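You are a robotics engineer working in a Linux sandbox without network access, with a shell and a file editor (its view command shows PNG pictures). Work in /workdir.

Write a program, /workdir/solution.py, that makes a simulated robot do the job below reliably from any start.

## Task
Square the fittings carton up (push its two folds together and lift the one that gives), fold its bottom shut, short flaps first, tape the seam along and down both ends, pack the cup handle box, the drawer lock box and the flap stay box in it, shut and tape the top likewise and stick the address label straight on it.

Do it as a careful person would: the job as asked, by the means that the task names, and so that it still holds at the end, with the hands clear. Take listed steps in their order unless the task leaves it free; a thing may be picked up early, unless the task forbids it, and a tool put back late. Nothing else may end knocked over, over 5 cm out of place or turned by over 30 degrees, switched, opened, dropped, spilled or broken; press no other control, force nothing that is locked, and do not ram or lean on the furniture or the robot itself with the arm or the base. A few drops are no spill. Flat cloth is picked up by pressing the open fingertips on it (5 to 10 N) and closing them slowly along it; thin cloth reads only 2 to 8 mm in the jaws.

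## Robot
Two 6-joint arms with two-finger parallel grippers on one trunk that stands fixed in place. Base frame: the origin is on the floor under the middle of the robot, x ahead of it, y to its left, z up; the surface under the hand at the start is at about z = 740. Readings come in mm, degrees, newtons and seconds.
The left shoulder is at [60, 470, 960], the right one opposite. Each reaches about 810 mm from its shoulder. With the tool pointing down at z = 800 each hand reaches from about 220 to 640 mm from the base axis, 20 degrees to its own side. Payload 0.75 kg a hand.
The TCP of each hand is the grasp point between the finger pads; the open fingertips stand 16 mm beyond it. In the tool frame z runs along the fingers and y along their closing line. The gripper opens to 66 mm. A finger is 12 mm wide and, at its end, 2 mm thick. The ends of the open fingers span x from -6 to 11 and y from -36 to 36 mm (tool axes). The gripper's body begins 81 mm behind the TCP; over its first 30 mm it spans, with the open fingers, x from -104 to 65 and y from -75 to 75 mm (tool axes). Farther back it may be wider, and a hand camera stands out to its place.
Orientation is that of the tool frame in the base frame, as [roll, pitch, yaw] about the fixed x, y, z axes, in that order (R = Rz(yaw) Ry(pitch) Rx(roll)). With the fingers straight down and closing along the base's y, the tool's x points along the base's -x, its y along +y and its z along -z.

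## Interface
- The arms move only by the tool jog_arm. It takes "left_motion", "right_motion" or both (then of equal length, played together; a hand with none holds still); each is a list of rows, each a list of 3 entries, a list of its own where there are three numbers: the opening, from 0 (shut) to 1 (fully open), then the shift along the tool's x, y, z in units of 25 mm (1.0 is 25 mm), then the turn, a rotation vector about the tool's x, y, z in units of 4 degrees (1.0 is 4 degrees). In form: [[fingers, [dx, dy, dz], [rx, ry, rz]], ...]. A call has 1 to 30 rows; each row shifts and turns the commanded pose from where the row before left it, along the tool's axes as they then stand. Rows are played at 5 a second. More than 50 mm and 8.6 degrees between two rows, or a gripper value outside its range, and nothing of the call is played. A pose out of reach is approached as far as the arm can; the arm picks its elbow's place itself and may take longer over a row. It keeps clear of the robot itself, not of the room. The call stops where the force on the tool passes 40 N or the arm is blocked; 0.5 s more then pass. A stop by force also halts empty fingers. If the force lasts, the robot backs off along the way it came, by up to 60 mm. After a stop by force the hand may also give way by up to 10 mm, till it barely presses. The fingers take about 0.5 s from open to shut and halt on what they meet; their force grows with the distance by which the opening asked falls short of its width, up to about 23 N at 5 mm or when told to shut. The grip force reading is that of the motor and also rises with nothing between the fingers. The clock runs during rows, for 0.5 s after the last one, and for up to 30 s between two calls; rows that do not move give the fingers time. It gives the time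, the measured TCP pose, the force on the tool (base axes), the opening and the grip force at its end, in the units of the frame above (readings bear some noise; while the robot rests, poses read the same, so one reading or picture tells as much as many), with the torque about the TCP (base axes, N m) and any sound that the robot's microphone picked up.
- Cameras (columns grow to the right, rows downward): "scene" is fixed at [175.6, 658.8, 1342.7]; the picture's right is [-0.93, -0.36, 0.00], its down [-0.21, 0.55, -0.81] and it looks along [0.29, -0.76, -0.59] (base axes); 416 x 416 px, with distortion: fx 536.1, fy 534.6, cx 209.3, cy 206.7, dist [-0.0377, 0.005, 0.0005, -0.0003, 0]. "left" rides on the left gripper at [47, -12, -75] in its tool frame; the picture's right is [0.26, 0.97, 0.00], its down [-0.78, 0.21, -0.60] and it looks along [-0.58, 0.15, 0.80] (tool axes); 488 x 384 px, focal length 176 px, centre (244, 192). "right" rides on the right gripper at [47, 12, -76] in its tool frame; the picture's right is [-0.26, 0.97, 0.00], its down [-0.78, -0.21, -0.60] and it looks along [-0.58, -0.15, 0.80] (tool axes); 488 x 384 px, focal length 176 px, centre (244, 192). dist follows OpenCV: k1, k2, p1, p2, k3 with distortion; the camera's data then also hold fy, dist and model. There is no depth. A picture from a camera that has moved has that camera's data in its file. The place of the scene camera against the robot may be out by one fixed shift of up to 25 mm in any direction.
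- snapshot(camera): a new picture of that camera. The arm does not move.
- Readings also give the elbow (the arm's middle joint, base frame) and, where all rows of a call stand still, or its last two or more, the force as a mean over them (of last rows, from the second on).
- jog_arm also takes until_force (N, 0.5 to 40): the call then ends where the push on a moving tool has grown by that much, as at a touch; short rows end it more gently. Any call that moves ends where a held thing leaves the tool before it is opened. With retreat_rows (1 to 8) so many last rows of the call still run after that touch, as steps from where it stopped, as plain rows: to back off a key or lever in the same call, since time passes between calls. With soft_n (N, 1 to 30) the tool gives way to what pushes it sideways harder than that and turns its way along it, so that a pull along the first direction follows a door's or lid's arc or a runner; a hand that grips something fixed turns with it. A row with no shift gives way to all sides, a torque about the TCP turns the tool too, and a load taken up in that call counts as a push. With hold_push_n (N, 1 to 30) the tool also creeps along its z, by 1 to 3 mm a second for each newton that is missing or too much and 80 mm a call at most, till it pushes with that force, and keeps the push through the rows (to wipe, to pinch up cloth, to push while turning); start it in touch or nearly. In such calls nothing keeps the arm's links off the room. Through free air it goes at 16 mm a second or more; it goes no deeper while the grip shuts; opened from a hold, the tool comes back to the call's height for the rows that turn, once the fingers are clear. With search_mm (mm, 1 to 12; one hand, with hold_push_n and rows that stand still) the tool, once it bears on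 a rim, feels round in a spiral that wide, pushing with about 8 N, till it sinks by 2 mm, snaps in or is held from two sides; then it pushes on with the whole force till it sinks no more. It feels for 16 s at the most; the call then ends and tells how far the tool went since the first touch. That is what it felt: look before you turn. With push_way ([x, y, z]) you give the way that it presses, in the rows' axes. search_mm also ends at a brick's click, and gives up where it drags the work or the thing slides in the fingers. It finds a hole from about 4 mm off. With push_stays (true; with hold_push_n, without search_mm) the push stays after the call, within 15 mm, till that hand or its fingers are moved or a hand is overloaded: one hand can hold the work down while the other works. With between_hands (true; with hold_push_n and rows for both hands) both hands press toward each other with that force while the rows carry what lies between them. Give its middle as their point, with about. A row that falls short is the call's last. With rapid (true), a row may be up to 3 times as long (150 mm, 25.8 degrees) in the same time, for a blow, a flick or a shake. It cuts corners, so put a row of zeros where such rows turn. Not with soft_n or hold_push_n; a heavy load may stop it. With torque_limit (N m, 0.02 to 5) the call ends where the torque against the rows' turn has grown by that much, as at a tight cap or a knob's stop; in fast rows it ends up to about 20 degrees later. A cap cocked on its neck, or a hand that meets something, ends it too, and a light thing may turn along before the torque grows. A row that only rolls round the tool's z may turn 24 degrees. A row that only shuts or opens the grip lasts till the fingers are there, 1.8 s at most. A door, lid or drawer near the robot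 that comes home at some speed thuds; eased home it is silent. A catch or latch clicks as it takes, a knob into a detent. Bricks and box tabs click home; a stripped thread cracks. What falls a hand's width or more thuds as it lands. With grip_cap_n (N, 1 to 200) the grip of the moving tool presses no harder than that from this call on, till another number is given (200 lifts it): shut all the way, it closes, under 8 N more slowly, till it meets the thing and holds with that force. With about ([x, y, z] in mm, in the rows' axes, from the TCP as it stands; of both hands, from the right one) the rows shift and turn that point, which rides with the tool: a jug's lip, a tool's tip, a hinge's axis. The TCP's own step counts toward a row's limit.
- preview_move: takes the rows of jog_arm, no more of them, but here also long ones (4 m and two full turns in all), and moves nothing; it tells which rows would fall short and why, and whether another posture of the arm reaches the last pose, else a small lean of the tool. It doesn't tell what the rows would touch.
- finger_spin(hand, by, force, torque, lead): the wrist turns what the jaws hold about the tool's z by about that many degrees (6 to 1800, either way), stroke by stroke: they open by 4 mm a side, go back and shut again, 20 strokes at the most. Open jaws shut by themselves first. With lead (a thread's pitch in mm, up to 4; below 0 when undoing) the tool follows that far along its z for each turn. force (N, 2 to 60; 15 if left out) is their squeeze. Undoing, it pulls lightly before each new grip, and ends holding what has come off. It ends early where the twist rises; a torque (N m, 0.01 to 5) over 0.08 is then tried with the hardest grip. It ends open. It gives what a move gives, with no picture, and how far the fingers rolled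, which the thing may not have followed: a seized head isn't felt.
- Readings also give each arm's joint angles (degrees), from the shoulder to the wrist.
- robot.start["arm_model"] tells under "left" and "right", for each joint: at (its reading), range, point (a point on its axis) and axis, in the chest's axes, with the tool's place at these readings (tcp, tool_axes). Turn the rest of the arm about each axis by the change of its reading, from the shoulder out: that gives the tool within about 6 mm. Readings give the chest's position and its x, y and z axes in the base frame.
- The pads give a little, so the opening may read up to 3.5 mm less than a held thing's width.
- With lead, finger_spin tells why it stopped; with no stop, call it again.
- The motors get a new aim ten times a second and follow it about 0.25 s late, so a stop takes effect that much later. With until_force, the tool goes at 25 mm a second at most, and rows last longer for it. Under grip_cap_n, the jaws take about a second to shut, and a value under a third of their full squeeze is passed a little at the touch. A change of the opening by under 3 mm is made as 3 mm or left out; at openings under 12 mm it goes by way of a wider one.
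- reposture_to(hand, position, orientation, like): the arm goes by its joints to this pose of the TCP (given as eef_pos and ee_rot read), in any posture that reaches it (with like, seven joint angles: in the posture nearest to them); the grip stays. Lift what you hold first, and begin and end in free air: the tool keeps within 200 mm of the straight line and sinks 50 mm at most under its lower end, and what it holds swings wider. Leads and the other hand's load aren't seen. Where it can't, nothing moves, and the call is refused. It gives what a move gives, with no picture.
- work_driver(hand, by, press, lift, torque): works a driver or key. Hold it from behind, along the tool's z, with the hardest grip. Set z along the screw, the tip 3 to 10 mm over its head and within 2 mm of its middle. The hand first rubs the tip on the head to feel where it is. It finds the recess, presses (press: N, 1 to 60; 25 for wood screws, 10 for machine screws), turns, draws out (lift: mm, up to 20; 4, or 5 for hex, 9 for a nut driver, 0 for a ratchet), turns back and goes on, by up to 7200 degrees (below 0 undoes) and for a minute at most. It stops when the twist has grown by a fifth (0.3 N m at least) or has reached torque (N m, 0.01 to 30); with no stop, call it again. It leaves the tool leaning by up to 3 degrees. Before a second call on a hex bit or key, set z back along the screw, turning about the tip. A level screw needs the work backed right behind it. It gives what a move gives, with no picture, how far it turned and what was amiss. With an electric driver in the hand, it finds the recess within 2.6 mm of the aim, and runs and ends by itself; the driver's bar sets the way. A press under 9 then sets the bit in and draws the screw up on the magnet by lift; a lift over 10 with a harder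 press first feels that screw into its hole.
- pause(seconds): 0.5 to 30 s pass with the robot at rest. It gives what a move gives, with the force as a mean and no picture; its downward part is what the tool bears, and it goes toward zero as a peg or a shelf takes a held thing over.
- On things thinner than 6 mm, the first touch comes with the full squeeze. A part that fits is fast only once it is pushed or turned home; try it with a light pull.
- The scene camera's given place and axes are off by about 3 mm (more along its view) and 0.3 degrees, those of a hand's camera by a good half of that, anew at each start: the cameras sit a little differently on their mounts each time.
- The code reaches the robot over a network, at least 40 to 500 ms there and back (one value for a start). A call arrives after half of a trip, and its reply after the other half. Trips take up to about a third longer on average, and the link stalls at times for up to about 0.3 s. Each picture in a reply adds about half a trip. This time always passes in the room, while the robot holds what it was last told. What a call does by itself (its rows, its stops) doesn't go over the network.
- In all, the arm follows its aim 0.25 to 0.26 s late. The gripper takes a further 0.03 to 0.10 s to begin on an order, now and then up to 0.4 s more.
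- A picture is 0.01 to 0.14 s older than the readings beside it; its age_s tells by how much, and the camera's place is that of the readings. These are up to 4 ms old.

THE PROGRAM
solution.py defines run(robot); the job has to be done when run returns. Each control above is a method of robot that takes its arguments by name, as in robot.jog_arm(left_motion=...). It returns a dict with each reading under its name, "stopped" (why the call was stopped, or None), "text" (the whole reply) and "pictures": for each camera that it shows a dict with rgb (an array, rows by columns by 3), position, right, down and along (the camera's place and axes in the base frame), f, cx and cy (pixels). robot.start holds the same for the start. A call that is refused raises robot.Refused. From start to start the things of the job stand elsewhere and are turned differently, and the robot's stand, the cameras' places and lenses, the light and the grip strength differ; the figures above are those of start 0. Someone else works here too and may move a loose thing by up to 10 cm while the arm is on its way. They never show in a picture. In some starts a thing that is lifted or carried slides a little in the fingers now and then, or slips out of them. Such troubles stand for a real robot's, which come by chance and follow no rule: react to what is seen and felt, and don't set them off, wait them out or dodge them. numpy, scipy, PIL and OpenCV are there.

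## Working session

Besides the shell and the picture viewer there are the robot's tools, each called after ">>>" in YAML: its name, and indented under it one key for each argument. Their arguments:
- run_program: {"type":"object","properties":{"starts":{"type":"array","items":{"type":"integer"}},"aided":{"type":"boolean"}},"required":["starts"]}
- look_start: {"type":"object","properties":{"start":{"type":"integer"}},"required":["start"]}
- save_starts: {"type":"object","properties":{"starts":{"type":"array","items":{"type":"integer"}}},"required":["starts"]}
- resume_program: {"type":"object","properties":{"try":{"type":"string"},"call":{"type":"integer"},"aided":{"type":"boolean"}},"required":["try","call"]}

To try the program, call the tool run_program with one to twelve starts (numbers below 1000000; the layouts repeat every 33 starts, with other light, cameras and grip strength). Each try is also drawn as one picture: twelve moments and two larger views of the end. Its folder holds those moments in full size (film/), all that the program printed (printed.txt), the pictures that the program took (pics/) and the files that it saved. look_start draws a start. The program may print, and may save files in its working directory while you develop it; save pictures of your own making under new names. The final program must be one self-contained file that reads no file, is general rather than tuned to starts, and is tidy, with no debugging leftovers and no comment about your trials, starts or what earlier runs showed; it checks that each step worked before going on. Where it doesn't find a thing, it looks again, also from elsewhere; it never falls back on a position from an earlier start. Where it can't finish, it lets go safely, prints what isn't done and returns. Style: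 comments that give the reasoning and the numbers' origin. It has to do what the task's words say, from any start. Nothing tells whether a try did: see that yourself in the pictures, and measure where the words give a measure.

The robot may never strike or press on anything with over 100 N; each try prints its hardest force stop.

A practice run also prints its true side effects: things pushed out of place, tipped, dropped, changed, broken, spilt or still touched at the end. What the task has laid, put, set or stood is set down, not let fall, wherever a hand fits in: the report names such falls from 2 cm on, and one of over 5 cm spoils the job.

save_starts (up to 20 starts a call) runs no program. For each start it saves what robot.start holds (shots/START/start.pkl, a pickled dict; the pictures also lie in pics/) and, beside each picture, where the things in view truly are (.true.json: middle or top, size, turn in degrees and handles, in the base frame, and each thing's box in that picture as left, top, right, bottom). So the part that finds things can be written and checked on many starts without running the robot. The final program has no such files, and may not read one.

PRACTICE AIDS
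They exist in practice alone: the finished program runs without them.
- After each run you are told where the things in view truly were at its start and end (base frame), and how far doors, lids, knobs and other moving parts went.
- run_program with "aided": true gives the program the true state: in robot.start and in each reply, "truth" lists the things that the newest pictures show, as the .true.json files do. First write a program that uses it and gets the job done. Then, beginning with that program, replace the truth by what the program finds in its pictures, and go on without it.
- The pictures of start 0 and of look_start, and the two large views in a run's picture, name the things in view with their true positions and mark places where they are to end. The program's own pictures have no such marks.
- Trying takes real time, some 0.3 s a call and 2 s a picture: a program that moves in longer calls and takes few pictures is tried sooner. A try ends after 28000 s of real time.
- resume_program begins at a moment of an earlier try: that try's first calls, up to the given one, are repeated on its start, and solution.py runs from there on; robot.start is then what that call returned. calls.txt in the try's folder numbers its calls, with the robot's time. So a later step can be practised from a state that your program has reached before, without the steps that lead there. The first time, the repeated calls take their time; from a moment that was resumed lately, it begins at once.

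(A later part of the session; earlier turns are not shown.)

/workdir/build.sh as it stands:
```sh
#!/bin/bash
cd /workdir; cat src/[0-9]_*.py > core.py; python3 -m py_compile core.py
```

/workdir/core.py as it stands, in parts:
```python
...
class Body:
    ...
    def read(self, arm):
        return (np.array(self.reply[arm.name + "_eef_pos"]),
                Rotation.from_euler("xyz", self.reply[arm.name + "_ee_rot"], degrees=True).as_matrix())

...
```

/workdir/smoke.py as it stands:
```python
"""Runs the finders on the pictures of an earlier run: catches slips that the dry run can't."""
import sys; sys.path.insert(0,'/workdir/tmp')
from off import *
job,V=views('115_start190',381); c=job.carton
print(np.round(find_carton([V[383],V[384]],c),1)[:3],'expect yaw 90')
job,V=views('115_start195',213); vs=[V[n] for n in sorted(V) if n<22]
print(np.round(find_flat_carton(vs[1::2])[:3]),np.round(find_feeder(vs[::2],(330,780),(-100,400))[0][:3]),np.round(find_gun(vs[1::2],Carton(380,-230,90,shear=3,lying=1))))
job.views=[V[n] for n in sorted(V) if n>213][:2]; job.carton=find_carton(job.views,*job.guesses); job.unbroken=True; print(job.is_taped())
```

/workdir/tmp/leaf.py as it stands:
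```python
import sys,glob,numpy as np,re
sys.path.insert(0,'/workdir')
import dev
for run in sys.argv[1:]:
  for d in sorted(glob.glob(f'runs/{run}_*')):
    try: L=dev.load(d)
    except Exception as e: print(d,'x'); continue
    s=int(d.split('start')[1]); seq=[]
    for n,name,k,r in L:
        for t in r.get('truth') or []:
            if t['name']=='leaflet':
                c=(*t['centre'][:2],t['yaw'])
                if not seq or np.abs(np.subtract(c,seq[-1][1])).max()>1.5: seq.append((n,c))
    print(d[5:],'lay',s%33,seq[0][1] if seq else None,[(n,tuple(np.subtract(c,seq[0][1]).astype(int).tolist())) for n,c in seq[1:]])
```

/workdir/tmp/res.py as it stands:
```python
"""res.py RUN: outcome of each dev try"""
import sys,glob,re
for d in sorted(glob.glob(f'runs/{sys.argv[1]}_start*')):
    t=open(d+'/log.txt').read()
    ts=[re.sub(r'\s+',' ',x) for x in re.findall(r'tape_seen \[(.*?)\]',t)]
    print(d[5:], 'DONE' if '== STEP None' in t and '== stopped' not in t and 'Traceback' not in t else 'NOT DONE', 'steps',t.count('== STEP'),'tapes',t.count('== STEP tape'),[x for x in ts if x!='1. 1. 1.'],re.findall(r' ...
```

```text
truly, at the start (base frame, mm): fittings carton middle [453.0, -187.0, 742.0], turned -86.0 degrees; cup handle box middle [332.0, 166.0, 761.0], turned -127.0 degrees; fittings carton inside top [409.0, -190.0, 818.0], turned -86.0 degrees; drawer lock box middle [278.0, 15.0, 760.0], turned 169.0 degrees; flap stay box middle [446.0, 18.0, 757.0], turned -38.0 degrees; address label middle [555.0, 90.0, 815.0], turned -90.0 degrees; label feeder middle [581.0, 90.0, 777.0], turned -90.0 degrees; fittings carton left bottom flap middle [366.0, -157.0, 748.0], turned to 0.0 degrees (shut 90.0, open 0.0); fittings carton front bottom flap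 middle [365.0, -193.0, 742.0], turned to 0.0 degrees (shut 90.0, open 0.0); fittings carton left wall middle [451.0, -152.0, 748.0], turned to 2.0 degrees (shut 90.0, open 0.0); fittings carton back bottom flap middle [374.0, -342.0, 751.0], turned to 0.0 degrees (shut 90.0, open 0.0); fittings carton back wall middle [463.0, -336.0, 751.0], turned to 178.0 degrees (shut 90.0, open 0.0); fittings carton left top flap middle [536.0, -146.0, 748.0], turned to 0.0 degrees (shut 90.0, open 0.0); fittings carton front top flap middle [542.0, -181.0, 742.0], turned to 0.0 degrees (shut 90.0, open 0.0); fittings carton back top flap middle [552.0, -331.0, 751.0], turned to 0.0 degrees (shut 90.0, open 0.0)
truly, at the end (base frame, mm): fittings carton middle [434.0, -71.0, 792.0], turned -42.0 degrees; address label middle [401.0, -98.0, 845.0], turned -132.0 degrees; red tape gun middle [454.0, -615.0, 769.0], turned 10.0 degrees; fittings carton back top flap middle [358.0, -158.0, 843.0], turned to 89.9 degrees (shut 90.0, open 0.0); fittings carton back wall middle [333.0, -187.0, 792.0], turned to 91.1 degrees (shut 90.0, open 0.0); fittings carton front top flap middle [408.0, -99.0, 843.0], turned to 90.3 degrees (shut 90.0, open 0.0); fittings carton left top flap middle [329.0, -79.0, 839.0], turned to 90.0 degrees (shut 90.0, open 0.0); label feeder middle [581.0, 90.0, 777.0], turned -90.0 degrees; fittings carton left wall middle [300.0, -54.0, 792.0], turned to 88.9 degrees (shut 90.0, open 0.0)
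truly, parts that move: fittings carton left bottom flap turns from 90 (shut) to 0 (open) degrees: 0 at the start, 0 to 160.6 on the way, 89.7 at the end; fittings carton front bottom flap turns from 90 (shut) to 0 (open) degrees: 0 at the start, -3.7 to 90.4 on the way, 90 at the end; fittings carton left wall turns from 90 (shut) to 0 (open) degrees: 2 at the start, 2 to 135 on the way, 88.9 at the end; fittings carton back bottom flap turns from 90 (shut) to 0 (open) degrees: 0 at the start, -1.5 to 90.4 on the way, 90 at the end; fittings carton back wall turns from 90 (shut) to 0 (open) degrees: 178 at the start, 45 to 178 on the way, 91.1 at the end; fittings carton left top flap turns from 90 (shut) to 0 (open) degrees: 0 at the start, 0 to 158.7 on the way, 90 at the end; fittings carton front top flap turns from 90 (shut) to 0 (open) degrees: 0 at the start, 0 to 90.3 on the way, 90.3 at the end; fittings carton back top flap turns from 90 (shut) to 0 (open) degrees: 0 at the start, -1.5 to 90.3 on the way, 89.9 at the end

start 265: the program ran to its end; ended at 982 s after 576 calls; force stops 0; side effects: none; picture: runs/136_start265/film.png
truly, at the start (base frame, mm): fittings carton middle [460.0, -133.0, 742.0], turned -98.0 degrees; cup handle box middle [330.0, 188.0, 761.0], turned -53.0 degrees; fittings carton inside top [415.0, -127.0, 818.0], turned -98.0 degrees; drawer lock box middle [445.0, 65.0, 760.0], turned 69.0 degrees; flap stay box middle [261.0, 13.0, 757.0], turned 85.0 degrees; address label middle [530.0, 227.0, 815.0], turned -99.0 degrees; fittings carton back bottom flap middle [352.0, -269.0, 751.0], turned to 0.0 degrees (shut 90.0, open 0.0); fittings carton back wall middle [440.0, -281.0, 751.0], turned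 to 178.0 degrees (shut 90.0, open 0.0); fittings carton front bottom flap middle [372.0, -121.0, 742.0], turned to 0.0 degrees (shut 90.0, open 0.0); fittings carton back top flap middle [528.0, -293.0, 751.0], turned to 0.0 degrees (shut 90.0, open 0.0); fittings carton left bottom flap middle [380.0, -86.0, 748.0], turned to 0.0 degrees (shut 90.0, open 0.0); fittings carton left wall middle [464.0, -98.0, 748.0], turned to 2.0 degrees (shut 90.0, open 0.0); fittings carton front top flap middle [548.0, -144.0, 742.0], turned to 0.0 degrees (shut 90.0, open 0.0); fittings carton left top flap middle [548.0, -109.0, 748.0], turned to 0.0 degrees (shut 90.0, open 0.0); leaflet middle [726.0, -93.0, 873.0], turned -89.0 degrees; red tape gun middle [514.0, -549.0, 769.0], turned 17.0 degrees
truly, at the end (base frame, mm): fittings carton middle [427.0, -69.0, 792.0], turned -39.0 degrees; address label middle [391.0, -101.0, 845.0], turned -129.0 degrees; fittings carton back top flap middle [357.0, -161.0, 843.0], turned to 90.0 degrees (shut 90.0, open 0.0); fittings carton back wall middle [333.0, -191.0, 792.0], turned to 91.0 degrees (shut 90.0, open 0.0); red tape gun middle [510.0, -552.0, 769.0], turned 17.0 degrees; label feeder middle [556.0, 223.0, 777.0], turned -99.0 degrees; fittings carton right wall middle [467.0, -200.0, 792.0], turned to 89.0 degrees (shut 90.0, open 0.0); fittings carton front top flap middle [403.0, -99.0, 843.0], turned to 90.1 degrees (shut 90.0, open 0.0); fittings carton left top flap middle [323.0, -83.0, 839.0], turned to 89.8 degrees (shut 90.0, open 0.0); fittings carton left wall middle [293.0, -60.0, 792.0], turned to 89.0 degrees (shut 90.0, open 0.0)
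truly, parts that move: fittings carton back bottom flap turns from 90 (shut) to 0 (open) degrees: 0 at the start, 0 to 90.4 on the way, 90 at the end; fittings carton back wall turns from 90 (shut) to 0 (open) degrees: 178 at the start, 45 to 178 on the way, 91 at the end; fittings carton front bottom flap turns from 90 (shut) to 0 (open) degrees: 0 at the start, -3.7 to 90.4 on the way, 90 at the end; fittings carton back top flap turns from 90 (shut) to 0 (open) degrees: 0 at the start, -1.7 to 90.4 on the way, 90 at the end; fittings carton left bottom flap turns from 90 (shut) to 0 (open) degrees: 0 at the start, 0 to 161 on the way, 89.7 at the end; fittings carton left wall turns from 90 (shut) to 0 (open) degrees: 2 at the start, 2 to 135 on the way, 89 at the end; fittings carton front top flap turns from 90 (shut) to 0 (open) degrees: 0 at the start, -0.5 to 90.4 on the way, 90.1 at the end; fittings carton left top flap turns from 90 (shut) to 0 (open) degrees: 0 at the start, 0 to 161.4 on the way, 89.8 at the end

start 307: the program ran to its end; ended at 1252 s after 633 calls; force stops 0; side effects: none; picture: runs/136_start307/film.png
truly, at the start (base frame, mm): fittings carton middle [459.0, -52.0, 742.0], turned -78.0 degrees; cup handle box middle [440.0, 275.0, 761.0], turned -164.0 degrees; fittings carton inside top [416.0, -62.0, 818.0], turned -78.0 degrees; drawer lock box middle [477.0, 159.0, 760.0], turned 131.0 degrees; flap stay box middle [598.0, 137.0, 757.0], turned -45.0 degrees; address label middle [632.0, 284.0, 815.0], turned -55.0 degrees; fittings carton left bottom flap middle [369.0, -36.0, 748.0], turned to 0.0 degrees (shut 90.0, open 0.0); fittings carton front bottom flap middle [372.0, -71.0, 742.0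], turned to 0.0 degrees (shut 90.0, open 0.0); fittings carton back bottom flap middle [403.0, -217.0, 751.0], turned to 0.0 degrees (shut 90.0, open 0.0); fittings carton left wall middle [452.0, -18.0, 748.0], turned to 2.0 degrees (shut 90.0, open 0.0); fittings carton back wall middle [490.0, -199.0, 751.0], turned to 178.0 degrees (shut 90.0, open 0.0); fittings carton left top flap middle [535.0, 0.0, 748.0], turned to 0.0 degrees (shut 90.0, open 0.0); fittings carton front top flap middle [546.0, -34.0, 742.0], turned to 0.0 degrees (shut 90.0, open 0.0); fittings carton back top flap middle [577.0, -180.0, 751.0], turned to 0.0 degrees (shut 90.0, open 0.0)
truly, at the end (base frame, mm): fittings carton middle [450.0, -61.0, 792.0], turned -40.0 degrees; address label middle [422.0, -93.0, 845.0], turned -129.0 degrees; fittings carton back top flap middle [379.0, -152.0, 843.0], turned to 89.9 degrees (shut 90.0, open 0.0); fittings carton back wall middle [355.0, -182.0, 792.0], turned to 91.6 degrees (shut 90.0, open 0.0); red tape gun middle [602.0, -459.0, 769.0], turned 27.0 degrees; fittings carton front top flap middle [425.0, -90.0, 843.0], turned to 90.2 degrees (shut 90.0, open 0.0); fittings carton left top flap middle [346.0, -73.0, 839.0], turned to 89.8 degrees (shut 90.0, open 0.0); label feeder middle [654.0, 299.0, 777.0], turned -55.0 degrees; fittings carton left wall middle [316.0, -50.0, 792.0], turned to 88.4 degrees (shut 90.0, open 0.0)
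truly, parts that move: fittings carton left bottom flap turns from 90 (shut) to 0 (open) degrees: 0 at the start, 0 to 160.4 on the way, 89.7 at the end; fittings carton front bottom flap turns from 90 (shut) to 0 (open) degrees: 0 at the start, -1.5 to 90.3 on the way, 90 at the end; fittings carton back bottom flap turns from 90 (shut) to 0 (open) degrees: 0 at the start, -1.5 to 90.3 on the way, 90 at the end; fittings carton left wall turns from 90 (shut) to 0 (open) degrees: 2 at the start, 2 to 135 on the way, 88.4 at the end; fittings carton back wall turns from 90 (shut) to 0 (open) degrees: 178 at the start, 45 to 178 on the way, 91.6 at the end; fittings carton left top flap turns from 90 (shut) to 0 (open) degrees: 0 at the start, 0 to 160.2 on the way, 89.8 at the end; fittings carton front top flap turns from 90 (shut) to 0 (open) degrees: 0 at the start, 0 to 90.3 on the way, 90.2 at the end; fittings carton back top flap turns from 90 (shut) to 0 (open) degrees: 0 at the start, -1.3 to 90.3 on the way, 89.9 at the end
park: the thing has left the fingers
tape: the thing has left the fingers
```

```bash
cd /workdir; cp tmp/cand_C.py solution.py; python3 tmp/res.py 136 | cut -c1-200; python3 tmp/leaf.py 136 | grep -v "\[\]$"
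```

```text
136_start248 DONE steps 26 tapes 2 [] ['0.7 agree 0.93', '0.1 agree 0.93'] 
136_start249 DONE steps 26 tapes 2 [] ['0.4 agree 0.83', '0.3 agree 0.95'] 
136_start252 DONE steps 28 tapes 2 [] ['-2.3 agree 0.92', '-0.1 agree 0.95'] 
136_start253 DONE steps 25 tapes 2 [] ['1.0 agree 0.95', '0.8 agree 0.93'] 
136_start257 DONE steps 30 tapes 4 [] ['-0.3 agree 0.87', '0.6 agree 0.92'] 
136_start258 DONE steps 24 tapes 2 [] ['0.2 agree 0.85', '0.2 agree 0.94'] 
136_start259 DONE steps 28 tapes 3 ['1. 1. 0.7'] ['1.2 agree 0.89', '1.2 agree 0.97'] 
136_start260 DONE steps 27 tapes 3 [] ['-1.9 agree 0.86', '-0.9 agree 0.91'] 
136_start263 DONE steps 27 tapes 4 [] ['-0.1 agree 0.84', '0.3 agree 0.95'] 
136_start264 DONE steps 25 tapes 2 [] ['-2.1 agree 0.87', '0.2 agree 0.96'] 
136_start265 DONE steps 24 tapes 2 [] ['-1.2 agree 0.82', '0.9 agree 0.94'] 
136_start307 DONE steps 25 tapes 3 [] ['-0.7 agree 0.92', '0.7 agree 0.93'] 
```

```bash
cd /workdir && ./build.sh; cmp core.py tmp/cand_D.py && echo same; cp tmp/cand_D.py solution.py; python3 -c "import ast;ast.parse(open('solution.py').read());print('ok')"; wc -l solution.py; python3 smoke.py
```

```text
same
ok
2194 solution.py
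[363.5  -0.8  89.5] expect yaw 90
[ 380. -230.   90.] [531. 140.   0.] [ 313. -598.    9.    0.]
True
```

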